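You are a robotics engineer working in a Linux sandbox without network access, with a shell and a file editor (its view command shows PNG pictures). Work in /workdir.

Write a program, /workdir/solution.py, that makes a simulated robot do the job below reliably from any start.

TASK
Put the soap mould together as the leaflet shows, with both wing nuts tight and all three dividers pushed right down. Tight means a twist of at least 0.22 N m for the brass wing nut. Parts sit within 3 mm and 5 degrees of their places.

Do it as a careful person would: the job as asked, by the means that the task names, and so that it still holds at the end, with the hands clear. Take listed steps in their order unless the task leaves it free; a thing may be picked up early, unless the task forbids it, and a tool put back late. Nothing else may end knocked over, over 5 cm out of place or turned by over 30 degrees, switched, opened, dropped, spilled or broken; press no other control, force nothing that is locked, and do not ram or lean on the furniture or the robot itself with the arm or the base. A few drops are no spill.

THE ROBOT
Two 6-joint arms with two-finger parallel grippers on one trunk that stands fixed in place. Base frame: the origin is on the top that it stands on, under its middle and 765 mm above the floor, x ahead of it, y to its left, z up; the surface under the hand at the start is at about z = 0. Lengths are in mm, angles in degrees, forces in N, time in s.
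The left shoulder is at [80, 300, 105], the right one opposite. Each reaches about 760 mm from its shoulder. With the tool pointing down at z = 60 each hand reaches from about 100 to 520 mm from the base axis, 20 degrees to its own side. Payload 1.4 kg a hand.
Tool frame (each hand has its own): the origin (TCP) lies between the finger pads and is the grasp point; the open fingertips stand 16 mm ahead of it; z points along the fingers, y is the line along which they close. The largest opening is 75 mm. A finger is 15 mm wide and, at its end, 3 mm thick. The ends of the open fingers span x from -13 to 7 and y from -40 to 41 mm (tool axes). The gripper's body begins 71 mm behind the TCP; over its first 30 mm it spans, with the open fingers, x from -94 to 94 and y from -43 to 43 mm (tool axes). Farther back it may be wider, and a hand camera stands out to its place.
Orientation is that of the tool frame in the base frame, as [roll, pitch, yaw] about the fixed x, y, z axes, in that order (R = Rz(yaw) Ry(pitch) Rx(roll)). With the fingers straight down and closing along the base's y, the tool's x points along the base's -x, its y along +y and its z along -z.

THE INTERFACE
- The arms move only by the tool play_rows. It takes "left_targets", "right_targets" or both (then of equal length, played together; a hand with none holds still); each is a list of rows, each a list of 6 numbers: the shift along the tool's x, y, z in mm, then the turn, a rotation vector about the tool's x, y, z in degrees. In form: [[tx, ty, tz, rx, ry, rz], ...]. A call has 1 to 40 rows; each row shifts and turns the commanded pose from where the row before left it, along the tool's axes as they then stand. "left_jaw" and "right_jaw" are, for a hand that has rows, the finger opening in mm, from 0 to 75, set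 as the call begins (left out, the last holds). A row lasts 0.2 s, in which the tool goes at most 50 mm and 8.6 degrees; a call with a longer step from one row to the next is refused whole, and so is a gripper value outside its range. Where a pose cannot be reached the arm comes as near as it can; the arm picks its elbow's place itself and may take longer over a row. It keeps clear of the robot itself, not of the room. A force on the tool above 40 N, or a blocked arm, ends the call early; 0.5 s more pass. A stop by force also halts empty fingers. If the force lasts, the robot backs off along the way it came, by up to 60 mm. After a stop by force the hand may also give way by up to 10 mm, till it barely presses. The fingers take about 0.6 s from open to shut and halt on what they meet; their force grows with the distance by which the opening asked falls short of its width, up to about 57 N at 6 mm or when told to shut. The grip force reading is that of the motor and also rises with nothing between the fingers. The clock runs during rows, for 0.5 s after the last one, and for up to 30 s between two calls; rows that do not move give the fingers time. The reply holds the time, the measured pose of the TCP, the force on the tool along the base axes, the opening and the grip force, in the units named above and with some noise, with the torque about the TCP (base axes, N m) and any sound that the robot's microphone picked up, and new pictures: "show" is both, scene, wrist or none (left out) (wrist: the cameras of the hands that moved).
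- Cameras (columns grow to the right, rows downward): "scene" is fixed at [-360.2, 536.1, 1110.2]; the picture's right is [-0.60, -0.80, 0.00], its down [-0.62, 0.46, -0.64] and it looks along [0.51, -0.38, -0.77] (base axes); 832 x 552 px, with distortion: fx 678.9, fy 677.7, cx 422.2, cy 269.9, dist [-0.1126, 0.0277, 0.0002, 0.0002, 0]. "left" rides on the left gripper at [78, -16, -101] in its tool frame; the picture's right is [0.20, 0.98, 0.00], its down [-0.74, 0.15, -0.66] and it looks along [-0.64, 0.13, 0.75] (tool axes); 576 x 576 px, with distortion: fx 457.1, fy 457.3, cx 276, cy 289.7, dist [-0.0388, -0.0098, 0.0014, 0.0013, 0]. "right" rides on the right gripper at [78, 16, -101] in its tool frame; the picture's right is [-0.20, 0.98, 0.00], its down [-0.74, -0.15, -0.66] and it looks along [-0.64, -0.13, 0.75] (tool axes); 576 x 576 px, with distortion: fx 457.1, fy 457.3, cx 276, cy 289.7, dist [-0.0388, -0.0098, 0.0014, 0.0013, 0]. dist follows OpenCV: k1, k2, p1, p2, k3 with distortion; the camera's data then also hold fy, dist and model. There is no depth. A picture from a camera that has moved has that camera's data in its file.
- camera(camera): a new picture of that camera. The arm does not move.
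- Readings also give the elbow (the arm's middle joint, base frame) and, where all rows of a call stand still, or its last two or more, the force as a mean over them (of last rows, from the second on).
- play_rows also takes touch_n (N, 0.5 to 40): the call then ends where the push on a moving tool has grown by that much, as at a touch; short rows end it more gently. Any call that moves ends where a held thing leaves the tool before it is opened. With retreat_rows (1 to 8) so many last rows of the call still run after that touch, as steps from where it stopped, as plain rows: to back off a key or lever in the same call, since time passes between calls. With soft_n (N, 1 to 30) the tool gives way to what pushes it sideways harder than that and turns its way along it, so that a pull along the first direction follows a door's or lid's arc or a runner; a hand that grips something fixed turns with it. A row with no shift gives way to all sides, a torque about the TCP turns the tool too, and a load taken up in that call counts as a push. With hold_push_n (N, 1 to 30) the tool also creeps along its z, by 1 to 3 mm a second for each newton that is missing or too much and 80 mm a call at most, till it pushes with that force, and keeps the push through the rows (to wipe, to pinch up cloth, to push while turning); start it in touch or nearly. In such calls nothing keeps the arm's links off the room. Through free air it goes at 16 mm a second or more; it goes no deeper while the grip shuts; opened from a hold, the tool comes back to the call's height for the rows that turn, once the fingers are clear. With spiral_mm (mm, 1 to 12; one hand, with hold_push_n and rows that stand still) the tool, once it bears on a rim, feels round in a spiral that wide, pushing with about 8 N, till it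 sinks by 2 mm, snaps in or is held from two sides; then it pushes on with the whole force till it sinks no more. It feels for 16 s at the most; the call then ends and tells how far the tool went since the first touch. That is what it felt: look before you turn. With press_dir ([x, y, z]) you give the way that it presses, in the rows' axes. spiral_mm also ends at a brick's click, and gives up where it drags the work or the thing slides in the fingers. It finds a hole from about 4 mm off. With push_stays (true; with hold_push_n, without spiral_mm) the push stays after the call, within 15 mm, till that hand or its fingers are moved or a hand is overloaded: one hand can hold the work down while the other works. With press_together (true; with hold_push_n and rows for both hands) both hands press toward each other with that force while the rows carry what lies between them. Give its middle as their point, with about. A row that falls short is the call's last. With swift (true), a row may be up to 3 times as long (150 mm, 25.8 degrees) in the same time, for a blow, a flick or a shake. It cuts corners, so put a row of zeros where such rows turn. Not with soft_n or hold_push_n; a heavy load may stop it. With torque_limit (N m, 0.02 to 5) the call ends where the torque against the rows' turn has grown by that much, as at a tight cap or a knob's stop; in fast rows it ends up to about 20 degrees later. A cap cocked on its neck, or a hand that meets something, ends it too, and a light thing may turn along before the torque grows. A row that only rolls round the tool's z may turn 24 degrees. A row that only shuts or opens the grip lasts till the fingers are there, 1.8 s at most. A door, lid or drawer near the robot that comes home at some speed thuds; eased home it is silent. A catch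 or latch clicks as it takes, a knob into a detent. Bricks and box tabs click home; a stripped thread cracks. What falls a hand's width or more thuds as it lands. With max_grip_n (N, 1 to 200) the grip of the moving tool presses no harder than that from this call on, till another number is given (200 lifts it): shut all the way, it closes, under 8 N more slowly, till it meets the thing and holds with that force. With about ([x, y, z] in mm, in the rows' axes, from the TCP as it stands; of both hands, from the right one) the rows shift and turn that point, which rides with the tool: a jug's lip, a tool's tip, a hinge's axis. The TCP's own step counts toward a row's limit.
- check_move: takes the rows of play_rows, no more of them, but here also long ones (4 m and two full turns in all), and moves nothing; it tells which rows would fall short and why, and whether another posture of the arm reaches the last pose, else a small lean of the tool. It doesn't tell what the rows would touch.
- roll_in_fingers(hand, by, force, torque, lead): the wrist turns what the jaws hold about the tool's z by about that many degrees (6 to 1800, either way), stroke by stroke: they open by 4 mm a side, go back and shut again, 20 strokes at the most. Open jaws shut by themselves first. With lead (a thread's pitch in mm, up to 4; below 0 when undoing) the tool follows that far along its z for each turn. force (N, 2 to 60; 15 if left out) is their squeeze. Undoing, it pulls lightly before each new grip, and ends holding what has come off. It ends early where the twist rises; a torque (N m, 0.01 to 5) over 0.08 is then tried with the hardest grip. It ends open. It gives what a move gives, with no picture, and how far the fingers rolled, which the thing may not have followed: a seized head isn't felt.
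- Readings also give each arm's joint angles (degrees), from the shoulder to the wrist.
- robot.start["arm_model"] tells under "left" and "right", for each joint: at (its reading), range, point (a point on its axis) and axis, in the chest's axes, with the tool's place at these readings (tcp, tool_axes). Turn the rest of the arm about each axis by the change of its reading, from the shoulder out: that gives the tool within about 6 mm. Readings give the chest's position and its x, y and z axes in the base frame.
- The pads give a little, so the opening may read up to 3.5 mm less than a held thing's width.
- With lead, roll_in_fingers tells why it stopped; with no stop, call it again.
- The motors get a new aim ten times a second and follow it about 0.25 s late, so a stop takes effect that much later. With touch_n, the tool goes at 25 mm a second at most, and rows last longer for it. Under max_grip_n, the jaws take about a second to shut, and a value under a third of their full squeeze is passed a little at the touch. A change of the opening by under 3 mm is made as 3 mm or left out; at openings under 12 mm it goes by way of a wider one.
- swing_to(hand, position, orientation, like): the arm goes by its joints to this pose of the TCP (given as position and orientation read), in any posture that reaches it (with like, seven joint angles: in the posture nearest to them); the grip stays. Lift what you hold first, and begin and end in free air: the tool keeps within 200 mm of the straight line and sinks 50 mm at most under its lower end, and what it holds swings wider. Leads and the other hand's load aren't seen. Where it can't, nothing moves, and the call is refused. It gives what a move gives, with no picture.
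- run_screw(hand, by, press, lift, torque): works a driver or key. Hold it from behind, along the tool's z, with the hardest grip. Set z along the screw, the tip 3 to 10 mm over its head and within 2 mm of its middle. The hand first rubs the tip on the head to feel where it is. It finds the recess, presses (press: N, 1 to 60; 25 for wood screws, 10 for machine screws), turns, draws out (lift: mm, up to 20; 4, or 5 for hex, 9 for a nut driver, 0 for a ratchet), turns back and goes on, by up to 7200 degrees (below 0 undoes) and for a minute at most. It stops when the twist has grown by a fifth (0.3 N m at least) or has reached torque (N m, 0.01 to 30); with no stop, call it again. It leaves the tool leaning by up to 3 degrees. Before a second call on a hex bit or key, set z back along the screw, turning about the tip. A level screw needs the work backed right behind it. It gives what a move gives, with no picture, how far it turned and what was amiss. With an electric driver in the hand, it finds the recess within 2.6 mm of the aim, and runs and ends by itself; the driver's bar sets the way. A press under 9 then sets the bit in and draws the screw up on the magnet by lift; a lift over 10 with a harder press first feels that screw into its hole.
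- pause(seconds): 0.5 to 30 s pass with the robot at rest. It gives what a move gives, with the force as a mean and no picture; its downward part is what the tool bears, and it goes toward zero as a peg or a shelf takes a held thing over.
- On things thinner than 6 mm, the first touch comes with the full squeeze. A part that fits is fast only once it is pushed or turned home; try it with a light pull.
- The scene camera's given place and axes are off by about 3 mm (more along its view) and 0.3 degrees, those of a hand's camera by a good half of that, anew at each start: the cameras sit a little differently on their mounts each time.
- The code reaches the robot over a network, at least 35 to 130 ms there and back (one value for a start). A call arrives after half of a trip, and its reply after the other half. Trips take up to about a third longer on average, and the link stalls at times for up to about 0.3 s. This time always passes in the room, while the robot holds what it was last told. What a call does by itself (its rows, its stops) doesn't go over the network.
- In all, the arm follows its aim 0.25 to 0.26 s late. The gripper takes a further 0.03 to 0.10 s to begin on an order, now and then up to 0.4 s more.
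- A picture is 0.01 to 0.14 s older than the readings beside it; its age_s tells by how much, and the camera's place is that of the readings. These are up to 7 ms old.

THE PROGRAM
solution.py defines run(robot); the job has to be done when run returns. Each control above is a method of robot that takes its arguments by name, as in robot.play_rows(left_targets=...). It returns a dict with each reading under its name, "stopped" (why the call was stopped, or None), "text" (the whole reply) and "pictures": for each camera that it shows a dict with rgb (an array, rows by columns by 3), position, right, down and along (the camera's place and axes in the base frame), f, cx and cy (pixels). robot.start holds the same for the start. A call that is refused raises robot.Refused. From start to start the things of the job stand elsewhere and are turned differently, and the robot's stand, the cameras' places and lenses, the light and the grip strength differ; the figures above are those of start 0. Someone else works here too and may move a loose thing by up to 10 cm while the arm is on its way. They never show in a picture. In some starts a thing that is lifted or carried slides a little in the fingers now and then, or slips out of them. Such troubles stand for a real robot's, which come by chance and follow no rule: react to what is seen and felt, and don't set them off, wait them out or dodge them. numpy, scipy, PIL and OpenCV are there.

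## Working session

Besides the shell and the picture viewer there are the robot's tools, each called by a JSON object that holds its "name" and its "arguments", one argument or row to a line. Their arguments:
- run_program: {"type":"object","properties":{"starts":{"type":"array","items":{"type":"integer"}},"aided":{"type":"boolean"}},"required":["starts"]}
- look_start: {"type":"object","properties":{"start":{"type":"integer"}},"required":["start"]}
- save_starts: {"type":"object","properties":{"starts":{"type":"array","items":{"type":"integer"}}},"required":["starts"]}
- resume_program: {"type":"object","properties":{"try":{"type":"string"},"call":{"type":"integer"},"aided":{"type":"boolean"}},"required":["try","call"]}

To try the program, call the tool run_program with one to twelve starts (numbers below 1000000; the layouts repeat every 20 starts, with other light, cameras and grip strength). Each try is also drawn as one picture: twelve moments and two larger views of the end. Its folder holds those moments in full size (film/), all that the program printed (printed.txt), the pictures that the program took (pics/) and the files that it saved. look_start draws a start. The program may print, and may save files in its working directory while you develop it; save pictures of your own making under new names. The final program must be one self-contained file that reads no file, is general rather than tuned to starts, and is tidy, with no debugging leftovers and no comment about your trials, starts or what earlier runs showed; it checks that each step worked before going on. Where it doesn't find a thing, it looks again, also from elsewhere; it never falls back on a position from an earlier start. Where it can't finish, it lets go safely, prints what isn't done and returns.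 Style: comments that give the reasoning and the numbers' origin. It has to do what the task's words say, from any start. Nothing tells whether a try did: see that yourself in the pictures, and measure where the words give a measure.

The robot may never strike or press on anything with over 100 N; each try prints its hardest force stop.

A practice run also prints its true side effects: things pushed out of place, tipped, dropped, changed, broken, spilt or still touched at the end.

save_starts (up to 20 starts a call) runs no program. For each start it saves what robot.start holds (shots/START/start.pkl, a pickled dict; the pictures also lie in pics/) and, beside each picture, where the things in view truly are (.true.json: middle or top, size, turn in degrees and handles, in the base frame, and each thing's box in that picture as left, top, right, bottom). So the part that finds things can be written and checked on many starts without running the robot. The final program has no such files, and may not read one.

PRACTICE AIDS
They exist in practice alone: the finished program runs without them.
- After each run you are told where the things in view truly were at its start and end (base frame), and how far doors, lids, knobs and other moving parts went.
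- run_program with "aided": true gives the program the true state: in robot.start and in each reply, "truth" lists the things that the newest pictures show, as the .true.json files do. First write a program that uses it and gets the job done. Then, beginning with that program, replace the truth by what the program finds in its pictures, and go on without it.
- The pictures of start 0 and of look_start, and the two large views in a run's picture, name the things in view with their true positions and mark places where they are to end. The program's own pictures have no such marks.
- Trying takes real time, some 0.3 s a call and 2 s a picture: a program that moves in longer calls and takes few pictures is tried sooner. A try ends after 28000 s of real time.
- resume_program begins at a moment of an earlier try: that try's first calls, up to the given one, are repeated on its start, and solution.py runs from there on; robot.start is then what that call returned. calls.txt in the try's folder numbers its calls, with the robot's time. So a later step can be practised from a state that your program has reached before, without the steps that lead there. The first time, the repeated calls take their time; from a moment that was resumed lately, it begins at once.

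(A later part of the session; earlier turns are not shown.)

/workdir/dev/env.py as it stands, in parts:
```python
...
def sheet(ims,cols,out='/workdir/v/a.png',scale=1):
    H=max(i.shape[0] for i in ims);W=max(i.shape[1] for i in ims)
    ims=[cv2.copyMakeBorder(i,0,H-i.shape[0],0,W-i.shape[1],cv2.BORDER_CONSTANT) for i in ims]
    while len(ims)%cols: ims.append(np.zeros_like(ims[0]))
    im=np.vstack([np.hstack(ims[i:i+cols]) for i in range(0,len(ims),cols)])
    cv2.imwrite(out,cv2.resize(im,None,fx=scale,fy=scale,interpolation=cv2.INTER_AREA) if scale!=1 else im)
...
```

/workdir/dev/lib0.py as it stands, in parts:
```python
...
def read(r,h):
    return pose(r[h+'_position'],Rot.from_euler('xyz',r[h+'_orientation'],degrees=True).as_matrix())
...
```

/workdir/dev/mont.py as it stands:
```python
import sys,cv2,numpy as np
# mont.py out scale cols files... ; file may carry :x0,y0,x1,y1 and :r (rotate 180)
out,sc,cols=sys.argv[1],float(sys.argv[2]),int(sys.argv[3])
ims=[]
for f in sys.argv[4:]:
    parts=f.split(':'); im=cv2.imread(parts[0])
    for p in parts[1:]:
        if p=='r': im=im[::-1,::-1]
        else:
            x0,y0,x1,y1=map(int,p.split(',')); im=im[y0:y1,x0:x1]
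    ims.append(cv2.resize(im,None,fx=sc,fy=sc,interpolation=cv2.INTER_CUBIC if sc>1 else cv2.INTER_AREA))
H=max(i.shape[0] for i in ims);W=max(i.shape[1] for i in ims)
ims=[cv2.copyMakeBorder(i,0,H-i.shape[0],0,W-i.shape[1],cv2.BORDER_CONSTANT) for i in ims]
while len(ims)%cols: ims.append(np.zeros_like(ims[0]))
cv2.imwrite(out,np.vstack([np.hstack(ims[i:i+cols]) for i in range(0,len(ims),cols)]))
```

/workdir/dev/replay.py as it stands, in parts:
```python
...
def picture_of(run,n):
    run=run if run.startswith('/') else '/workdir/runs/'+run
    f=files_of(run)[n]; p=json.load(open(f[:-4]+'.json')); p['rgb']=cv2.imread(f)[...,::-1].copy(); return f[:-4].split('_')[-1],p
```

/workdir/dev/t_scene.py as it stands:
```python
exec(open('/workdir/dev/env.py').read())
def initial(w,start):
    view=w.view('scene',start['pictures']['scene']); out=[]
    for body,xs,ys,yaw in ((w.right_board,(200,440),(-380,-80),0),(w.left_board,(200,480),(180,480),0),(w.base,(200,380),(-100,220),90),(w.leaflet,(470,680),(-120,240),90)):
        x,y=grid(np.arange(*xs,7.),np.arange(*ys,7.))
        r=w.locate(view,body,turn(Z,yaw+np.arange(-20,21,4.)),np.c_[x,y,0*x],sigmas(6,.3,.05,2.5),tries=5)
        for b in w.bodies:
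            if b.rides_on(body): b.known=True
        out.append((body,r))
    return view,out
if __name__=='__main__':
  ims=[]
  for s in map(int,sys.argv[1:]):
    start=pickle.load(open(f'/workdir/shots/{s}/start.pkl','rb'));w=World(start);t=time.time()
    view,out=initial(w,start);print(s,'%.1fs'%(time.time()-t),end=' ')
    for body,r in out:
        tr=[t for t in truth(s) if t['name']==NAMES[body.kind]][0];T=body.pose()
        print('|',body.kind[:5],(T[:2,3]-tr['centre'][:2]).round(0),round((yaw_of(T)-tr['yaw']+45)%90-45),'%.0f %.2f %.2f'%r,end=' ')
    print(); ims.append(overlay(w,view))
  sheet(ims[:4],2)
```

```bash
cd /workdir && cat src/70_grasps.py
```

```text
# ----------------------------------------------------------------------------
# Choosing how to take a part and where to put it
# ----------------------------------------------------------------------------

class Grasps:
    """Ways to hold one kind of part across one width: tool poses in the part's frame, with their costs."""

    def __init__(self, width, poses, costs, kind=None):
        self.width, self.poses, self.costs = width, poses, costs
        if kind:
            # Only the pads may touch the part.
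            points = np.vstack([hand_points(1, width + 6), CAMERA_POINTS[-1]])
            room = np.where(points[:, 2] > -40, 1.5, 8.0)
            fits = np.array([(SHAPES[kind].depth(apply(T, points)) < -room).all() for T in poses])
            self.poses, self.costs = poses[fits], costs[fits]


def pinch(x, z):
    """From a point between the pads (tool axes) to the tool, when it points down."""
    return DOWN @ shift(-x, 0, -z)


def face_grasps(kind, thickness, height, offsets, depths):
    """By a plate's two faces, from its upper edge; the hand may lean in the plate's plane to gain reach."""
    x, depth, flip, lean = grid(offsets, depths, (0, 180), np.arange(-40, 41, 5.0))
    poses = shift(x, 0, height - depth) @ turn(Z, flip) @ turn(Y, lean) @ pinch(-2, 9)
    return Grasps(thickness, poses, (lean / 20) ** 2 + np.abs(x) / 15 + (max(depths) - depth) / 4, kind)


def lug_grasps():
    """An end by the sides of its lug: then the hand can lean across the plate."""
    y, flip, lean = grid((-20, -28), (90, 270), np.arange(-45, 46, 5.0))
    poses = shift(0, y, 49) @ turn(Z, flip) @ turn(Y, lean) @ pinch(-2, 9)
    return Grasps(29.5, poses, 1 + (lean / 20) ** 2 + (y < -25) * 0.5, "end")


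def wing_grasps():
    """A nut by its wing tips, from any side. Lying, they are only 5 mm up, so the pads' very ends must do."""
    pads = np.array([(-1, 7, 0), (-1, 12.4, 1), (3, 13.6, 2), (-4.5, 13.3, 2)])
    i, flip, lean = grid(range(len(pads)), (90, 270), np.r_[-130:-79:10, -76:-39:4, -30:31:10, 40:77:4, 80:131:10])
    poses = shift(z=WING_TIP[1]) @ turn(X, lean) @ turn(Z, flip) @ pinch(pads[i, 0], pads[i, 1])
    return Grasps(2 * WING_TIP[0], poses, pads[i, 2] + np.abs(lean) / 40, "nut")


GRASPS = {
    "side": [face_grasps("side", 12, 60, (0, -20, 20), [14])],
    "end": [face_grasps("end", 12, 56, (-28, 28, -36, 36), [12]), lug_grasps()],
    "long": [face_grasps("long", 4, 68, (0, -12, 12), [12])],
    "short": [face_grasps("short", 4, 68, (-17, 17, -23, 23), (2, 6, 10))],
    "nut": [wing_grasps()],
}
LIFT = 40.0                             # the open fingers then clear the part's top by 15 mm
# How high above its seat a part can first meet something, and how much higher it is brought in.
ENTRY = {"side": 4.0, "end": 56.0, "long": 56.0, "short": 68.0, "nut": 16.0}
HOVER = 12.0
# The heights at which it has to find a way in: groove, half-lap and stud, ribs, between the sides, half-lap.
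GATES = {"side": [4.0], "end": [28.0], "long": [55.0], "short": [56.0, 34.0]}
TAKE_GAP, LEAVE_GAP = 18.0, 9.0         # by how much the fingers are wider than the part


def awkwardness(arm, terrain, places, grasps, gap, moves):
    """For each place of a part and each grasp: a cost, infinite where the hand can't be there.

    moves are further poses of the part for each place, which the arm must reach too.
    """
    costs = np.full((len(places), len(grasps.poses)), np.inf)
    opening = min(grasps.width + gap, 75)
    hand = hand_points(arm.side, opening)
    # The cheap tests come first: the lean, the surface that the part is on, the joints' ranges.
    rims = hand[ConvexHull(hand).vertices]
    up = places[:, None, None, 2] @ grasps.poses
    lowest = (up[..., 0, :3] @ rims.T).min(-1) + up[..., 0, 3]
    i, j = np.nonzero((up[..., 0, 2] < -np.cos(56 * RAD)) & (lowest > 0.3))
    margin = np.full(len(i), np.inf)
    for poses in moves + [places]:
        q = arm.limb.solve(poses[i] @ grasps.poses[j])
        margin = np.minimum(margin, joint_margin(q))
        # The estimate of the arm may yet change by a degree or two.
        i, j, q, margin = (a[(margin > 2.5) & ~arm.shuns(q)] for a in (i, j, q, margin))
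    for k in range(0, len(i), 1500):
        some = slice(k, k + 1500)
        tools = places[i[some]] @ grasps.poses[j[some]]
        points = apply(tools.astype(np.float32), hand.astype(np.float32))
        gaps = arm.own_gap(q[some], opening)
        cost = (1.5 * terrain.hits(points, 4, 1.5) + 0.7 * terrain.hits(points, 8, 3) + (9 - margin[some]).clip(0) ** 2 / 12
                + (tilt_of(tools @ DOWN) / 35) ** 2 + (gaps < 15))
        costs[i[some], j[some]] = np.where(terrain.hits(points, 2, 0.3) | (gaps < 3), np.inf, cost)
    return costs


def resting_places(terrain, part):
    """Free spots to put a part down between two grasps.

    Returns its poses, what each costs, and the number of the pose in which it ends up.
    """
    shape, nut = part.shape, part.kind == "nut"
    if part.kind not in ("nut", "end", "side"):
        return np.zeros((0, 4, 4)), np.zeros(0), np.zeros(0, int)      # dividers are too thin to stand
    x, y = grid(np.arange(110, 420, 10.0), np.arange(-400, 400, 10.0))
    spots = np.c_[x, y, 0 * x]
    spots[:, 2] = terrain.under(spots)
    ring = circle(0, 0, 0, 28, 16)
    level = np.abs(terrain.under(spots[:, None] + ring) - spots[:, 2:]).max(1) < 1
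    room = sum(terrain.under(spots, margin) < spots[:, 2] + 21 for margin in (30, 45, 60, 80, 100))
    usable = level & (spots[:, 2] < BOARD_TOP + 2) & (room > 1)
    # Roomy ones, spread out, and best where both arms reach.
    merit = np.where(usable, room - np.abs(y) / 100 - np.abs(x - 200) / 150, -np.inf)
    chosen = []
    while len(chosen) < (14 if nut else 7) and np.isfinite(merit.max()):
        chosen.append(np.argmax(merit))
        merit[norm(spots - spots[chosen[-1]], axis=1) < 60] = -np.inf
    # A nut let go leaning rights itself from up to 42 degrees, for its weight sits low in the boss.
    leans = np.array([0, -20, 20, -29, 29, -NUT_LYING, NUT_LYING] if nut else [0], float)
    spot, yaw, lean = grid(np.array(chosen, int), np.arange(0, 360 if part.kind == "end" else 180, 20.0), leans)
    turns = turn(Z, yaw) @ turn(X, lean)
    poses = shift(*spots[spot].T) @ shift(z=-apply(turns, shape.corners)[..., 2].min(1)) @ turns
    blocked = terrain.hits(apply(poses, shape.points[::4]), 12, -1.0)
    rights = np.abs(lean) < 45
    ends_up = np.where(rights, np.arange(len(poses)) // len(leans) * len(leans), np.arange(len(poses)))
    return poses, np.where(blocked, np.inf, rights * (lean / 15) ** 2), ends_up


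class Carry:
    """One pick and place: which arm, with which grasp, to which pose; seat is None for a stop on the way."""

    def __init__(self, arm, grasps, number, place, seat, cost):
        self.arm, self.width, self.grasp = arm, grasps.width, grasps.poses[number]
        self.place, self.seat, self.cost = place, seat, cost


class Plan:
    """The cheapest ways to bring a part to one of the seats (poses on the base).

    Where no grasp does for both ends of the way, the part is put down in between, up to three times.
    """

    HOP = 12.0      # one more carry is worse than any but a very awkward grasp

    def __init__(self, arms, world, part, seats):
        self.world, self.part, self.seats = world, part, seats
        self.options = [(arm, grasps) for arm in arms for grasps in GRASPS[part.kind]]
        self.terrain = arms[0].terrain(without=part)
        self.goals = world.base.pose() @ seats
        self.places, self.extra, self.ends_up = resting_places(self.terrain, part)
        self.onward = None

    def seating(self, arm, grasps):
        """Costs of putting the part on each seat with each grasp."""
        kind, goals = self.part.kind, self.goals
        moves = [shift(z=ENTRY[kind] + HOVER) @ goals]
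        if kind != "nut":
            return awkwardness(arm, self.terrain, goals, grasps, LEAVE_GAP, moves)
        # The first stroke has to catch the thread: half a turn clockwise, with the hand along the stud.
        moves += [shift(z=ENTRY[kind]) @ goals @ turn(Z, -a) for a in (60, 120, 180)]
        return np.where(grasps.poses[:, 2, 2] < -0.9, awkwardness(arm, self.terrain, goals, grasps, LEAVE_GAP, moves), np.inf)

    def stopping(self, arm, grasps):
        return awkwardness(arm, self.terrain, self.places, grasps, TAKE_GAP, [shift(z=LIFT) @ self.places])

    def with_stops(self, seating, stopping):
        """Costs of leaving the part on each seat, and then at each resting place with all that must follow."""
        return np.vstack([seating, stopping + (self.onward[self.ends_up] + self.extra + self.HOP)[:, None]])

    def look_ahead(self):
        """Works out, for each resting place, what the rest of the way costs from there."""
        self.stops = [self.stopping(*option) for option in self.options]
        seatings = costs = [self.seating(*option) for option in self.options]
        for _ in range(3):
            self.onward = np.min([(stop + grasps.costs + cost.min(0)).min(1)
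                                  for stop, cost, (_, grasps) in zip(self.stops, costs, self.options)], 0)
            costs = [self.with_stops(*pair) for pair in zip(seatings, self.stops)]
        self.costs = costs

    def cheapest(self, options, totals):
        k = int(np.argmin([t.min() for t in totals]))
        i, number = np.unravel_index(np.argmin(totals[k]), totals[k].shape)
        place = np.concatenate([self.goals, self.places])[i]
        return Carry(*options[k], number, place, self.seats[i] if i < len(self.seats) else None, totals[k].min())

    def from_rest(self):
        """The next carry of the part from where it is; its cost is infinite if there is none."""
        here = self.part.pose()[None]
        above = [shift(z=lift_of(self.world, self.part)) @ here]
        takes = [awkwardness(arm, self.terrain, here, g, TAKE_GAP, above)[0] + g.costs for arm, g in self.options]
        carry = self.cheapest(self.options, [take + self.seating(*o) for take, o in zip(takes, self.options)])
        if carry.cost > self.HOP and len(self.places) and np.isfinite(np.concatenate(takes)).any():
            self.look_ahead()
            carry = self.cheapest(self.options, [take + cost for take, cost in zip(takes, self.costs)])
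        return carry

    def from_hand(self, arm):
        """Where to put the part, as it now sits in that hand."""
        option = (arm, Grasps(arm.limb.opening + 1, inverse(self.part.relative())[None], np.zeros(1)))
        seating = self.seating(*option)
        if seating.min() > self.HOP and len(self.places):
            if self.onward is None:
                self.look_ahead()
            seating = self.with_stops(seating, self.stopping(*option))
        return self.cheapest([option], [seating])


def lift_of(world, part):
    """How far a part has to rise to be free: out of the mould, or out of a rack (15 mm high)."""
    return ENTRY[part.kind] + HOVER if part.parent is world.base and part.kind != "side" else LIFT


def seats_of(kind):
    """For each place of that kind of part, the poses on the base in which it sits right."""
    half = turn(Z, np.array([0.0, 180.0]))
    return {"side": [shift(0, s * GROOVE_Y, GROOVE_FLOOR) @ half for s in (-1, 1)],
            "end": [shift(s * NOTCH_X, 0, BASE_TOP) @ turn(Z, np.array([90.0 * s])) for s in (-1, 1)],
            "nut": [shift(s * STUD_X, 0, WALL_TOP) @ turn(Z, np.arange(0, 360, 20.0)) for s in (-1, 1)],
            "long": [shift(0, 0, BASE_TOP) @ half],
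            "short": [shift(s * SLOT_X, 0, BASE_TOP) @ turn(Z, 90) @ half for s in (-1, 1)]}[kind]
```

```bash
cd /workdir && cat src/80_job.py
```

```text
# ----------------------------------------------------------------------------
# The job
# ----------------------------------------------------------------------------

class Descent:
    """Lowers a held part onto a pose, which `target` tells anew after each picture.

    Friction leaves the soft joints a few millimetres off their aim, by much the same
    each time that they go the same way; so the aim is offset by what the readings show.
    """

    def __init__(self, arm, target):
        self.arm, self.part, self.target = arm, arm.load, target
        self.offset = np.zeros(6)

    def tool(self, height, offset=(0,) * 6):
        return self.target() @ shift(z=height) @ to_pose(offset) @ inverse(self.part.relative())

    def error(self):
        return to_vector(inverse(self.target()) @ self.part.pose())

    def height(self):
        return self.error()[2]

    def move(self, height, step=3.0):
        stopped = self.arm.play(self.arm.steps(self.tool(height, self.offset), step))
        dev("   move", height, self.error(), self.arm.limb.force, self.offset)  # dev
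        if stopped:
            raise Trouble(f"the {self.arm.name} arm was stopped: {stopped}")

    def learn(self, gain):
        limit = np.array([4, 4, 0, 1, 1, 1])
        self.offset = np.clip(self.offset - gain * self.error(), -limit, limit)

    def near(self, height):
        """Comes down to just over a height, in steps from which it learns."""
        for above, gain in ((7.0, 0.8), (3.5, 0.6), (0.5, 0.5)):
            if self.height() > height + above + 2.5:
                self.move(height + above, 5 if above > 5 else 2)
                self.learn(gain)


class Job:
    # Where the boards, the base and the leaflet are looked for first: x, y, and the usual turn.
    AREAS = {"right board": ((200, 440), (-380, -80), 0), "left board": ((200, 480), (180, 480), 0),
             "base": ((200, 380), (-100, 220), 90), "leaflet": ((470, 680), (-120, 240), 90)}

    def __init__(self, robot):
        self.robot, self.world = robot, World(robot.start)
        self.left, self.right = self.arms = [Arm(robot, self.world, name) for name in ("left", "right")]
        self.left.other, self.right.other = self.right, self.left

    def find(self, view, body):
        xs, ys, yaw = self.AREAS[body.kind]
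        x, y = grid(np.arange(*xs, 7.0), np.arange(*ys, 7.0))
        verdict = self.world.locate(view, body, turn(Z, yaw + np.arange(-20, 21, 4.0)), np.c_[x, y, 0 * x],
                                    sigmas(6, 0.3, 0.05, 2.5), tries=5)
        for b in self.world.bodies:
            b.known |= b.rides_on(body)
        dev("find", body.kind, to_vector(body.pose()), verdict)  # dev
        return verdict

    def overview(self):
        return self.robot.camera(camera="scene")["pictures"]["scene"]

    def survey(self):
        world, pictures = self.world, self.robot.start["pictures"]
        view = world.view("scene", pictures["scene"])
        for body in (world.right_board, world.left_board, world.base, world.leaflet):
            self.find(view, body)
        world.see(view)
        for arm in self.arms:
            world.see(world.view(arm.name, pictures[arm.name]))
        for arm in self.arms:
            arm.park()
            arm.snap()
        picture = self.overview()
        world.see(world.view("scene", picture))
        for nut in world.of("nut"):
            world.find_nut("scene", picture, nut)
        for arm, board in ((self.left, world.left_board), (self.right, world.right_board)):
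            self.inspect(arm, world.base, 300)
            self.inspect(arm, board, 260)
        for nut in world.of("nut"):
            self.inspect_nut(nut)

    def inspect(self, arm, body, distance=220.0, unlike=()):
        q = arm.viewpoint(body.middle(), [body], distance, unlike)
        if q is None:
            raise Trouble(f"no view of the {body.kind}")
        return arm.look_from(q, [body])[body]

    def inspect_nut(self, nut):
        """Takes close looks at where a nut should be, until it is found."""
        place, ways = nut.middle(), []
        for arm in sorted(self.arms, key=lambda a: -a.side * place[1]) * 2:
            q = arm.viewpoint(place, [nut], 170, ways)
            if q is None:
                continue
            nut.known = False
            arm.look_from(q)
            ways.append(arm.line_of_sight(place))
            if self.world.find_nut(arm.name, arm.picture, nut, place):
                self.world.see(self.world.view(arm.name, arm.picture), [nut])
                return
        raise Trouble("a nut is lost")

    def take(self, part, carry):
        arm, world, lift = carry.arm, self.world, lift_of(self.world, part)
        grasp = lambda: part.pose() @ carry.grasp
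        arm.travel(arm.limb.solve(shift(z=LIFT) @ grasp()), min(carry.width + TAKE_GAP, 75))
        if part.kind == "nut":
            part.loosen((0.5, 2, 2, 15, 4, 3), part.relative() @ shift(z=11))
        shown, share = arm.snap([part])[part]
        if share < world.FITS:
            raise Trouble(f"the {part.kind} isn't where it was")
        arm.go(shift(z=12) @ grasp(), step=8)
        arm.snap([part])
        arm.go(grasp(), 1.5, step=4)
        off = to_vector(inverse(grasp()) @ arm.pose())
        arm.set_jaw(0)
        dev("gripped", off, arm.limb.opening)  # dev
        if not carry.width - 5 < arm.limb.opening < carry.width + 2:
            raise Trouble(f"the grip on the {part.kind} is {arm.limb.opening} mm wide")
        # The pads centre the part, and square it up if it has flat faces.
        flat = part.kind != "nut"
        off *= (1, 0, 1, 0, 1, 0) if flat else (1, 0, 1, 1, 1, 1)
        if part.parent:
            part.parent.loosen(sigmas(0.7, 0, 0, 0.3))
        part.place(arm.limb.tool, inverse(carry.grasp @ to_pose(off)), np.zeros(6))
        part.loosen((1.2, 0.4, 1.2, 0.8, 1.2, 0.8) if flat else (1.5, 0.4, 1.5, 4, 10, 4), shift())
        arm.load = part
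        arm.go(shift(z=lift) @ arm.pose(), step=8)
        arm.snap([part])

    def observe(self, arm, target, keep_off):
        other, part = arm.other, arm.load
        q = other.viewpoint(target, [part, self.world.base], 200 if part.kind == "nut" else 240, [arm.line_of_sight(target)], keep_off)
        if q is not None:
            other.look_from(q, [part])
        return q is not None

    def hover(self, arm, seat):
        """Brings the part over its seat, with the other hand watching if it can. Returns the arms that see it."""
        part = arm.load
        descent = Descent(arm, lambda: self.world.base.pose() @ seat)
        entry = ENTRY[part.kind]
        arm.travel(arm.limb.solve(descent.tool(entry + HOVER)))
        part.loosen((3, 0.1, 3, 0.2, 4, 0.2), shift())
        arm.snap([part])
        watched = self.observe(arm, descent.target()[:3, 3] + (0, 0, entry), [arm.limb.solve(descent.tool(0))])
        dev("hover", descent.error(), "in hand", to_vector(part.relative()))  # dev
        return descent, [arm, arm.other][:1 + watched]

    def look(self, eyes, part):
        for arm in eyes:
            arm.snap([part])

    def insert(self, arm, seat):
        part, world = arm.load, self.world
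        descent, eyes = self.hover(arm, seat)
        checkpoint(self, "hover", arm=arm, seat=seat)  # dev
        gates, pecks = list(GATES[part.kind]), 0
        while True:
            if gates:
                descent.near(gates[0])
            goal = max(gates.pop(0) - 8 if gates else descent.height() - 14, -6)
            descent.move(goal)
            height = descent.height()
            if height > 1.0 and height < goal + 5:
                continue
            if height < 3.5:
                world.base.loosen(sigmas(0.5, 0, 0, 0.2))
                part.loosen((0.7, 0.3, 0.7, 0.5, 1, 0.5), shift())
                self.look(eyes[::-1], part)
                dev("down?", descent.error())  # dev
                if self.proud(part, descent.error()) < 2.5:
                    break
            pecks += 1
            if pecks > 12:
                raise Trouble(f"the {part.kind} doesn't go in")
            gates.insert(0, max(height, 4))
            descent.learn(0.4)
            if pecks > 2:
                descent.offset[:2] += arm.random.normal(0, 0.5, 2)
            descent.move(gates[0] + 9)
            if pecks % 3 == 0:
                world.base.loosen(sigmas(1, 0, 0, 0.3))
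                part.loosen((0.7, 0.3, 0.7, 0.5, 1, 0.5), shift())
                self.look(eyes, part)
        if part.kind in ("long", "short"):
            descent.move(-10)
        self.release(arm, world.base)
        self.look(eyes, part)
        dev("seated", descent.error(), pecks)  # dev

    @staticmethod
    def proud(part, error):
        """How far the higher end of a part stands above its seat."""
        return error[2] + abs(error[4]) * RAD * part.shape.corners[:, 0].max()

    def release(self, arm, support):
        part = arm.load
        arm.play(arm.steps(shift(z=-1) @ arm.pose(), 3))
        part.place(support, inverse(support.pose()) @ part.pose() if support else part.pose(), sigmas(1.5, 1.5, 1.5, 1))
        arm.load = None
        arm.set_jaw(min(arm.limb.opening + 1 + LEAVE_GAP, 75))
        arm.go(shift(z=LIFT) @ arm.pose(), step=8)

    def set_down(self, arm, place):
        part = arm.load
        floor = apply(place, part.shape.corners)[:, 2].min()
        tool = lambda height: shift(z=height) @ place @ inverse(part.relative())
        height = lambda: apply(part.pose(), part.shape.corners)[:, 2].min() - floor
        arm.travel(arm.limb.solve(tool(LIFT - 10)))
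        part.loosen((3, 0.1, 3, 0.2, 4, 0.2), shift())
        arm.snap([part])
        arm.go(tool(6), step=6)
        for _ in range(6):
            before = height()
            arm.play(arm.steps(tool(before - 4), 2))
            dev("lower", height(), arm.limb.force)  # dev
            if height() > before - 1.5 or height() < -1:
                break
        self.release(arm, None)
        if part.kind == "nut":
            self.inspect_nut(part)
        else:
            arm.snap([part])
        dev("  set down", to_vector(inverse(place) @ part.pose()), tilt_of(part.pose()))  # dev

    def fit(self, kind, seats):
        plans = [Plan(self.arms, self.world, part, seats) for part in self.world.of(kind) if not part.done]
        carry, plan = min(((plan.from_rest(), plan) for plan in plans), key=lambda pair: pair[0].cost)
        part, arm = plan.part, carry.arm
        dev("carry", kind, arm.name, carry.cost, carry.seat is not None, to_vector(carry.grasp), to_vector(carry.place))  # dev
        self.take(part, carry)
        carry = plan.from_hand(arm)
        dev("held", carry.cost, carry.seat is not None, to_vector(carry.grasp), to_vector(carry.place))  # dev
        if carry.seat is None:
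            self.set_down(arm, carry.place)
        elif kind == "nut":
            self.screw_on(arm, carry.seat)
        else:
            self.insert(arm, carry.seat)
        part.done = carry.seat is not None

    def screw_on(self, arm, seat):
        part = arm.load
        descent, eyes = self.hover(arm, seat)
        checkpoint(self, "nuthover", arm=arm, seat=seat)  # dev
        descent.near(17)
        self.look(eyes, part)
        dev("near", descent.error())
        descent.move(13, 1.5)
        descent.move(11, 1.5)
        self.look(eyes, part)
        dev("on", descent.error())
        checkpoint(self, "nuton", arm=arm, seat=seat)  # dev
        for a in range(30, 181, 30):
            descent.target = lambda: self.world.base.pose() @ seat @ turn(Z, -a)
            descent.move(11)
            dev(arm.limb.torque)
        self.look(eyes, part)
        dev("turned", descent.error())
        descent.move(20)
        self.look(eyes, part)
        dev("pulled", descent.error())
        raise Trouble("todo")

    def assemble(self):
        for kind in ("side", "end", "nut", "long", "short"):
            for number, seats in enumerate(seats_of(kind)):
                while sum(part.done for part in self.world.of(kind)) <= number:
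                    self.fit(kind, seats)
                    checkpoint(self, kind)  # dev

    def run(self):
        if not self.world.base.known:
            self.survey()
            checkpoint(self, "survey")  # dev
        self.assemble()


def run(robot):
    Job(robot).run()
```

```bash
cd /workdir && cat dev/hooks.py dev/build.py dev/replay.py dev/env.py; ls runs; ls dev; ls runs/010*; tail -40 runs/010*/log.txt
```

```text
# ---- development hooks (not part of the final program) ----
import pickle, io, base64, zlib, time, traceback, os
np.set_printoptions(precision=2, suppress=True, linewidth=200)
COUNT_CHECKS = True
_D = dict(calls=0, t=0.0, log=[], replies=[], n=0, truth=None, dir='.', t0=time.time())
def dev(*a):
    def f(x):
        if isinstance(x, (float, np.floating)): return '%.2f' % x
        if isinstance(x, tuple): return '(' + ' '.join(map(f, x)) + ')'
        if isinstance(x, np.ndarray) and x.ndim == 1: return '[' + ' '.join('%.1f' % v for v in x) + ']'
        return str(x)
    with open(_D['dir'] + '/log.txt', 'a') as o: o.write('%d %.0fs ' % (_D['calls'], _D['t']) + ' '.join(map(f, a)) + '\n')
class _Spy:
    def __init__(self, robot): self.r = robot; self.start = robot.start; self.Refused = robot.Refused
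    def __getattr__(self, name):
        def call(**kw):
            r = getattr(self.r, name)(**kw)
            if name == 'check_move' and not COUNT_CHECKS: return r
            _D['calls'] += 1; _D['t'] = r.get('time_s', _D['t'])
            if r.get('truth'): _D['truth'] = r['truth']
            s = dict(r); s['pictures'] = {k: {a: b for a, b in p.items() if a != 'rgb'} for k, p in (r.get('pictures') or {}).items()}
            _D['replies'].append((_D['calls'], name, kw, s))
            if r.get('stopped'): dev('STOPPED', r['stopped'])
            if name != 'camera' and r.get('sound'): dev('SOUND', r['sound'])
            return r
        return call
class _P(pickle.Pickler):
    def persistent_id(self, o):
        if isinstance(o, _Spy): return ('robot',)
        if isinstance(o, type) and globals().get(o.__name__) is o and o is not Rotation: return ('class', o.__name__)
        if isinstance(o, Shape):
            for k, v in SHAPES.items():
                if v is o: return ('shape', k)
        if isinstance(o, np.ndarray) and o.size > 200000: return ('big', o.shape, str(o.dtype))
class _U(pickle.Unpickler):
    robot = None
    def persistent_load(self, p):
        if p[0] == 'robot': return self.robot
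        if p[0] == 'class': return globals()[p[1]]
        if p[0] == 'shape': return SHAPES[p[1]]
        return np.zeros(p[1], p[2])
def _load(data, robot):
    u = _U(io.BytesIO(zlib.decompress(data))); u.robot = robot; return u.load()
def checkpoint(job, label, **extra):
    b = io.BytesIO(); _P(b).dump((job, _D['calls'], extra))
    open(_D['dir'] + '/state_%d_%s.pkl' % (_D['calls'], label.replace(' ', '_')), 'wb').write(zlib.compress(b.getvalue()))
    dev('CHECKPOINT', label, 'real %.0fs' % (time.time() - _D['t0']))
def _overlay(w, view):
    im = view.rgb[..., ::-1].copy()
    c = Contour(view, view.camera.pose(), w.known(), w.known()); a = agreement(*view.match(c.pixels, c.bins), 1.5)
    for u, k in zip(c.pixels, a): cv2.circle(im, tuple(map(int, np.round(u * 16))), 11, (255, 0, 255) if k < .4 else (0, 255, 0), -1, cv2.LINE_AA, 4)
    return im
_see = World.see
def _see_logged(self, view, watch=(), **kw):
    name = [n for n, l in self.limbs.items() if l.camera is view.camera] or ['scene']
    T0 = view.camera.pose()
    v = _see(self, view, watch, **kw)
    dev('    see', name[0], '%.1f/%.2f' % apart(T0, view.camera.pose()), ' '.join('%s%s:%.0f/%.2f' % ('*' * (b in watch), b.kind[:2], *x) for b, x in v.items() if x[0] > 8 or b in watch))
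    cv2.imwrite(_D['dir'] + '/o%04d_%s.jpg' % (_D['calls'], name[0]), _overlay(self, view), [1, 85])
    return v
World.see = _see_logged
def run(robot):
    spy = _Spy(robot)
    try:
        if RESUME:
            job, _D['calls'], extra = _load(base64.b64decode(RESUME), spy)
            _D['first'] = _D['calls']
            for a in job.arms: a.__dict__.setdefault('refused', np.zeros((0, 6)))
        else:
            s = dict(robot.start); pickle.dump(s, open(_D['dir'] + '/start.pkl', 'wb'))
            job, extra = Job(spy), {}
        if 'experiment' in globals(): experiment(job, **extra)
        else: job.run()
    except Exception:
        dev(traceback.format_exc()); print(traceback.format_exc()[-700:])
    finally:
        pickle.dump(_D['replies'], open(_D['dir'] + '/replies.pkl', 'wb'))
        dev('END real %.0fs' % (time.time() - _D['t0']))
# build.py final | dev [state.pkl] [experiment.py]
import sys,glob,base64,re
src=''.join(open(f).read() for f in sorted(glob.glob('/workdir/src/*.py')))
if sys.argv[1]=='final':
    src=''.join(l for l in src.splitlines(True) if not l.rstrip().endswith('# dev'))
else:
    state=[a for a in sys.argv[2:] if a.endswith('.pkl')]
    src+='\nRESUME = %r\n'%(base64.b64encode(open(state[0],'rb').read()).decode() if state else '')+open('/workdir/dev/hooks.py').read()
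    for a in sys.argv[2:]:
        if a.endswith('.py'): src+='\n'+open(a).read()
compile(src,'solution.py','exec')
open('/workdir/solution.py','w').write(src);print(len(src.splitlines()),'lines')
# exec(open('/workdir/dev/replay.py').read()); job=resume('runs/006_start0', 56); job.run()
import os; os.environ.setdefault('OPENBLAS_NUM_THREADS','1')
exec(open('/workdir/dev/env.py').read())
RESUME=''
exec(compile(open('/workdir/dev/hooks.py').read(),'hooks','exec'))
_F={}
def files_of(run):
    if run not in _F:
        R=[r[0] for r in pickle.load(open(run+'/replies.pkl','rb')) if r[3]['pictures']]
        fs=sorted(glob.glob(run+'/pics/*.png'),key=lambda f:int(f.split('/')[-1].split('_')[0]))
        _F[run]=dict(zip(R[::-1],fs[::-1]))
    return _F[run]
class Done(Exception): pass
class Fake:
    class Refused(Exception): pass
    def __init__(s,run,after=0):
        s.run=run; R=pickle.load(open(run+'/replies.pkl','rb')); s.R=[r for r in R if r[0]>after]; s.stop=1e9
        s.start=pickle.load(open(run+'/start.pkl','rb')) if os.path.exists(run+'/start.pkl') else None
    def __getattr__(s,name):
        def call(**kw):
            if not s.R or s.R[0][0]>s.stop: raise Done()
            n,nm,k,r=s.R.pop(0)
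            assert nm==name,(n,nm,name)
            for c,p in r['pictures'].items(): p['rgb']=cv2.imread(files_of(s.run)[n])[...,::-1].copy()
            return r
        return call
def resume(run,call=0,stop=1e9):
    run=run if run.startswith('/') else '/workdir/runs/'+run
    os.makedirs('/tmp/rp',exist_ok=True); os.system('rm -f /tmp/rp/*'); _D['dir']='/tmp/rp'
    f=Fake(run,call); f.stop=stop; spy=_Spy(f)
    if not call: return Job(spy),{}
    job,_D['calls'],extra=_load(open(sorted(glob.glob(run+'/state_%d_*'%call))[0],'rb').read(),spy)
    return job,extra
def picture_of(run,n):
    run=run if run.startswith('/') else '/workdir/runs/'+run
    f=files_of(run)[n]; p=json.load(open(f[:-4]+'.json')); p['rgb']=cv2.imread(f)[...,::-1].copy(); return f[:-4].split('_')[-1],p
import sys,pickle,json,glob,time,os
for _f in sorted(glob.glob('/workdir/src/[1-8]*.py')): exec(compile(open(_f).read(),_f,'exec'))
def dev(*a): pass
def checkpoint(*a,**k): pass
np.set_printoptions(precision=2,suppress=True,linewidth=200)
def overlay(w,view,z=1.,bodies=None,mask=True):
    im=view.rgb[...,::-1].copy()
    if mask:
        m=np.isfinite(view.blocked).astype(np.uint8); im[(m-cv2.erode(m,np.ones((3,3))))>0]=(255,255,0)
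    im=cv2.resize(im,None,fx=z,fy=z,interpolation=cv2.INTER_CUBIC)
    c=Contour(view,view.camera.pose(),bodies or w.known(),w.known()); a=agreement(*view.match(c.pixels,c.bins),1.5)
    for u,k in zip((c.pixels+.5)*z-.5,a): cv2.circle(im,tuple(np.round(u*16).astype(int)),13,(255,0,255) if k<.4 else (0,255,0),-1,cv2.LINE_AA,4)
    return im
def sheet(ims,cols,out='/workdir/v/a.png',scale=1):
    H=max(i.shape[0] for i in ims);W=max(i.shape[1] for i in ims)
    ims=[cv2.copyMakeBorder(i,0,H-i.shape[0],0,W-i.shape[1],cv2.BORDER_CONSTANT) for i in ims]
    while len(ims)%cols: ims.append(np.zeros_like(ims[0]))
    im=np.vstack([np.hstack(ims[i:i+cols]) for i in range(0,len(ims),cols)])
    cv2.imwrite(out,cv2.resize(im,None,fx=scale,fy=scale,interpolation=cv2.INTER_AREA) if scale!=1 else im)
NAMES={'base':'soap mould base','left board':'left soap mould parts board','right board':'right soap mould parts board','leaflet':'soap mould leaflet','side':'soap mould side','end':'soap mould end','long':'long soap divider','short':'short soap divider','nut':'brass wing nut'}
def truth(s): return json.load(open(f'/workdir/shots/{s%20}/pics/000_scene.true.json'))['things']
002_start0
003_start11
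003_start2
004_start22
005_start0
006_start0
007_start0
008_start0
009_start0
010_start0
a1.py
a2.py
armerr.py
armerr2.py
build.py
bundle.pkl
bundle.py
cams0.pkl
col.py
e1.py
e2.py
e3.py
env.py
finger.py
hooks.py
j1.py
lib0.py
meas.py
mont.py
nutfit.py
replay.py
shapefit.py
showb.py
t1.py
t2.py
t3.py
t4.py
t5.py
t6.py
t7.py
t8.py
t_scene.py
topng.py
vis0.py
x1.py
x2.py
calls.txt
film
film.png
log.txt
o0257_right.jpg
o0259_right.jpg
o0263_right.jpg
o0266_right.jpg
o0280_left.jpg
o0288_right.jpg
o0291_right.jpg
pics
printed.txt
replies.pkl
solution.py
253 0s carry nut right 20.62 False [0.0 12.1 18.6 82.3 82.3 -59.8] [230.0 -230.0 11.6 18.1 10.5 59.4]
257 432s     see right 0.6/0.43 ba:21/0.63 ri:54/0.63 *nu:53/0.65 nu:44/0.73
259 434s     see right 0.6/0.05 ri:28/0.78 *nu:58/0.64 nu:58/0.63
261 437s gripped [0.2 -0.9 0.5 0.2 0.2 0.3] 44.10
263 439s     see right 0.2/0.08 ba:22/0.61 ri:52/0.64 *nu:55/0.69 nu:53/0.73
263 439s held 18.22 False [0.4 11.9 18.6 79.9 82.7 -62.0] [110.0 150.0 4.3 21.2 25.2 97.6]
266 446s     see right 0.4/0.18 ba:34/0.51 le:101/0.64 si:12/0.65 en:13/0.59 lo:21/0.55 *nu:55/0.57
268 449s lower 2.61 [0.0 -4.7 -0.7]
269 450s lower -0.58 [-1.5 3.3 2.2]
270 451s lower -1.12 [-1.5 2.2 5.8]
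280 467s     see left 0.7/0.28 ba:20/0.83 le:8/0.70
280 467s   nut? [116.0 150.8 13.2] [99.6 156.3 11.3] 171.56 (36.63 0.42 -0.46)
288 481s     see right 0.4/0.21 ba:14/0.64 le:102/0.68
288 481s   nut? [116.0 150.8 13.2] [101.6 166.1 10.0] 85.57 (32.26 0.29 -0.36)
288 481s   nut? [93.3 152.3 15.0] [93.9 151.3 11.5] 2.30 (35.29 0.65 -0.33)
291 485s     see right 1.1/0.14 le:10/0.76
291 485s   nut? [116.0 150.8 13.2] [97.5 148.0 14.4] 2.16 (35.10 0.59 -0.46)
291 485s Traceback (most recent call last):
  File "solution.py", line 1915, in run
    else: job.run()
          ~~~~~~~^^
  File "solution.py", line 1835, in run
    self.assemble()
    ~~~~~~~~~~~~~^^
  File "solution.py", line 1828, in assemble
    self.fit(kind, seats)
    ~~~~~~~~^^^^^^^^^^^^^
  File "solution.py", line 1794, in fit
    self.set_down(arm, carry.place)
    ~~~~~~~~~~~~~^^^^^^^^^^^^^^^^^^
  File "solution.py", line 1780, in set_down
    self.inspect_nut(part)
    ~~~~~~~~~~~~~~~~^^^^^^
  File "solution.py", line 1659, in inspect_nut
    raise Trouble("a nut is lost")
<run_path>.Trouble: a nut is lost

291 485s END real 105s
```

```bash
cd /workdir && ls runs/010_start0/pics | tail -12; cat dev/col.py | head -40; cat dev/t7.py; python3 dev/mont.py v/a.png 0.8 3 runs/010_start0/o0280_left.jpg runs/010_start0/o0288_right.jpg runs/010_start0/o0291_right.jpg
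```

```text
301_right.json
301_right.png
306_right.json
306_right.png
309_right.json
309_right.png
324_left.json
324_left.png
332_right.json
332_right.png
335_right.json
335_right.png
import sys,pickle,json,glob
exec(''.join(open(f).read() for f in sorted(glob.glob('/workdir/src/[123]*.py'))))
print({k:len(s.points) for k,s in SHAPES.items()})
ims=[]
for s in range(20):
    im=cv2.imread(f'/workdir/shots/{s}/pics/000_scene.png');t=json.load(open(f'/workdir/shots/{s}/pics/000_scene.true.json'))['things']
    b=np.array([x['box'] for x in t if 'box' in x]);x0,y0=np.maximum(b[:,:2].min(0)-5,0);x1,y1=b[:,2:].max(0)+5
    c=im[y0:y1,x0:x1];k=min(380/c.shape[1],290/c.shape[0]);c=cv2.resize(c,None,fx=k,fy=k,interpolation=cv2.INTER_AREA)
    o=np.zeros((292,382,3),np.uint8);o[:c.shape[0],:c.shape[1]]=c;cv2.putText(o,str(s),(3,18),0,.6,(0,255,255),2);ims.append(o)
cv2.imwrite('/workdir/v/a.png',np.vstack([np.hstack(ims[i:i+5]) for i in range(0,20,5)]))
exec(open('/workdir/dev/shapefit.py').read())
exec(open('/workdir/dev/t_scene.py').read().split("if __name__")[0].split('\n',1)[1])
NI=[];BI=[]
for run in('003_start2','003_start11'):
    start=pickle.load(open(f'/workdir/runs/{run}/start.pkl','rb'));w=World(start)
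    view,out=initial(w,start); w.see(view)
    for n in('left','right'): w.see(w.view(n,start['pictures'][n]))
    nv=[];bv=[];sh=[];NP=[]
    for f in sorted(glob.glob(f'/workdir/runs/{run}/[0-9]*.pkl')):
        d=pickle.load(open(f,'rb'));h=d['hand'];pic=d['r']['pictures'][h]
        for l in w.limbs.values(): l.note(d['last']['r'])
        view=w.view(h,pic);v=w.see(view);sh.append('%.2f'%v[w.base][1])
        if 'nut' in f:
            nv.append((view,inverse(w.right_board.pose())@view.camera.pose()))
            if not NP:
                for nut in w.of('nut'): w.find_nut(h,pic,nut);NP.append(inverse(w.right_board.pose())@nut.pose())
                for nut in w.of('nut'): nut.known=False
        if 'base' in f and len(sh)%2: bv.append([[(view,view.camera.pose())],w.base.pose(),range(6),[]])
    print(*sh)
    for T in NP:
        up=tilt_of(T)<20
        if up: T=shift(*T[:2,3],8)@turn(Z,yaw_of(T))
        else: T=shift(z=17-T[2,3])@T
        NI.append([nv,T,(0,1,5) if up else range(6),[]])
    BI+=bv
def nut(p):
    wing=[(7.9,p[5])]+list(p[6:14].reshape(4,2))+[(7.9,p[14])]
    wings=[np.array([(s*r,y,z) for r,z in wing for y in both(p[4])]) for s in(-1,1)]
    return Shape([np.vstack([circle(0,0,0,p[0])[:-1],circle(0,0,p[2],p[1])[:-1]])]+wings,[(circle(0,0,p[2],p[3],12),UP),(circle(0,0,0,p[3],12),(0,0,-1))],step=1.5)
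if sys.argv[1]=='nut':
    p=refit(nut,[9,9,11,4.3,2,5,19.8,8.7,23,16.7,20.3,23,12.3,22.8,12.3],NI,(.5,.5,.3,.3,.3,.2,.2,.1,.1))
    for it in NI: print(it[1][:3,3],tilt_of(it[1]))
    ims=[]
    class B:
        def __init__(s,sh,T): s.shape=sh;s.T=T
        def pose(s): return s.T
    for it in NI:
        for v,C in it[0]:
            b=B(nut(p),it[1]);c=Contour(v,C,[b],[b])
            if len(c.pixels)<60: continue
            m=c.pixels.mean(0).astype(int)-60;im=cv2.warpAffine(v.rgb[...,::-1].copy(),np.float32([[3,0,-3*m[0]],[0,3,-3*m[1]]]),(360,360),flags=cv2.INTER_CUBIC)
            for u in (c.pixels-m)*3: cv2.circle(im,tuple(np.round(u*16).astype(int)),18,(255,0,255),-1,cv2.LINE_AA,4)
            ims.append(im)
    sheet(ims[:10],5)
else:
    def base(p):
        gy,gw,gl,gd,bx,by,top,sx,sr,st,lx,ly,bot=p
        groove,upper=both(gw,gy),(20-gd,20)
        ring=lambda x,y,z:np.array([(x*a,y*b,z) for a,b in((1,1),(-1,1),(-1,-1),(1,-1),(1,1))])
        pieces=[box(both(bx),both(by),(bot,20-gd)),box(both(bx),both(groove[0]),upper)]
        for s in(-1,1):
            pieces+=[box(both(bx),(s*groove[1],s*by),upper),rod(s*sx,0,sr,(20,st))]+[box((t*gl,t*bx),(s*groove[0],s*groove[1]),upper) for t in(-1,1)]
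        return Shape(pieces)
    refit(base,[51.2,6.35,120.9,4,140,85,20,122.3,3.9,91,0,0,0],BI,(.4,.4,.4,.2,.2,.2,.1,.1),[1,2,3,4,5,7,8,9,12])
```

View /workdir/v/a.png

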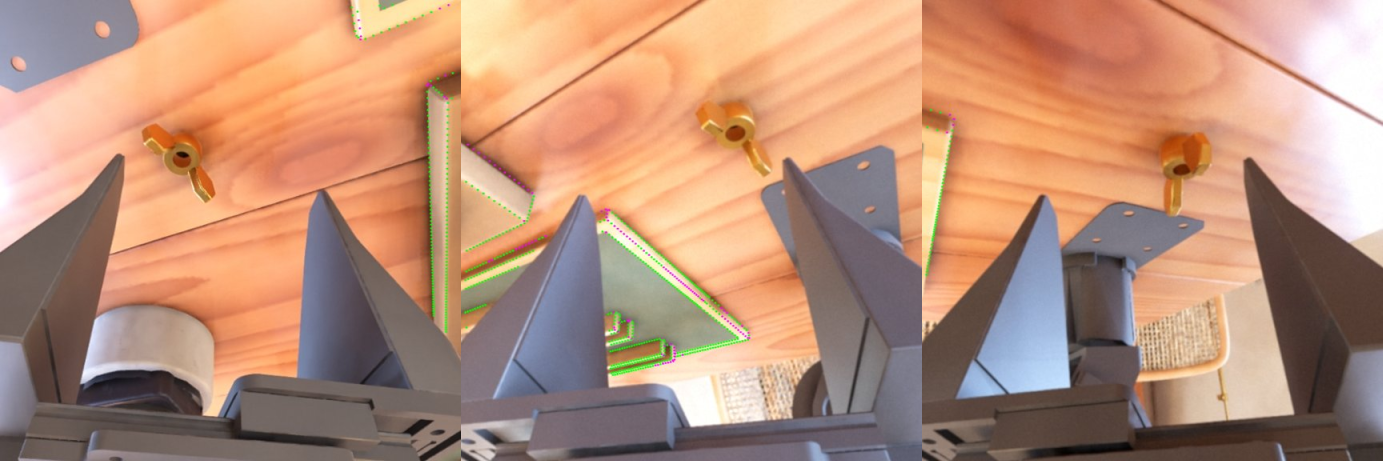

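View /workdir/start0/pics/000_scene.png

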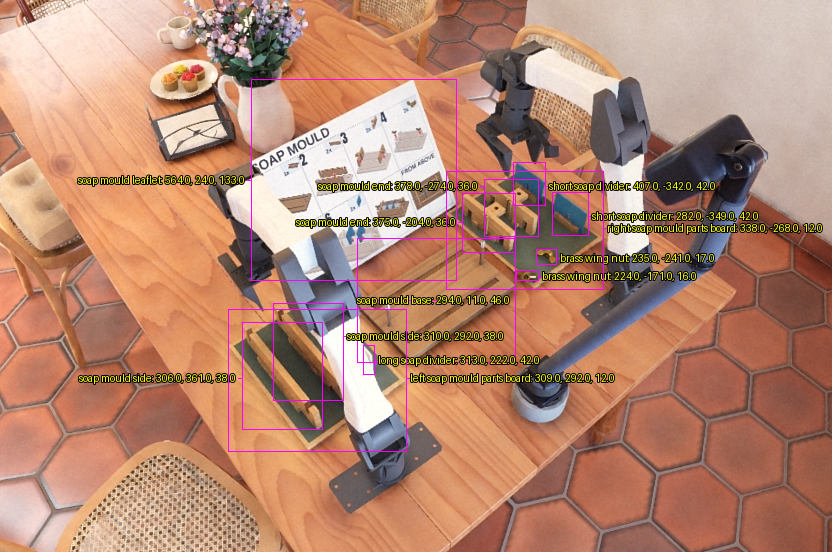

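```bash
cd /workdir && cat > dev/c1.py <<'E'
exec(open('/workdir/dev/replay.py').read())
ims=[]
def maps(rgb):
    s=cv2.GaussianBlur(rgb.astype(np.float32),(0,0),.8)
    r,g,b=np.moveaxis(np.log(s+4),-1,0); red,yel=r-g,g-b
    f=lambda m,a,b_:cv2.cvtColor(np.uint8(np.clip((m-a)/(b_-a),0,1)*255),cv2.COLOR_GRAY2BGR)
    return [rgb[...,::-1].copy(),f(yel,0,1.5),f(yel-red,0,1),f(yel-1.5*red,-.3,.7)],red,yel
for run,n in (('010_start0',280),('010_start0',288),('010_start0',291),('010_start0',257)):
    _,p=picture_of(run,n); m,red,yel=maps(p['rgb'][:380]); ims+=m
sheet(ims,4,scale=.6)
E
python3 dev/c1.py
```

```text
(no output)
```

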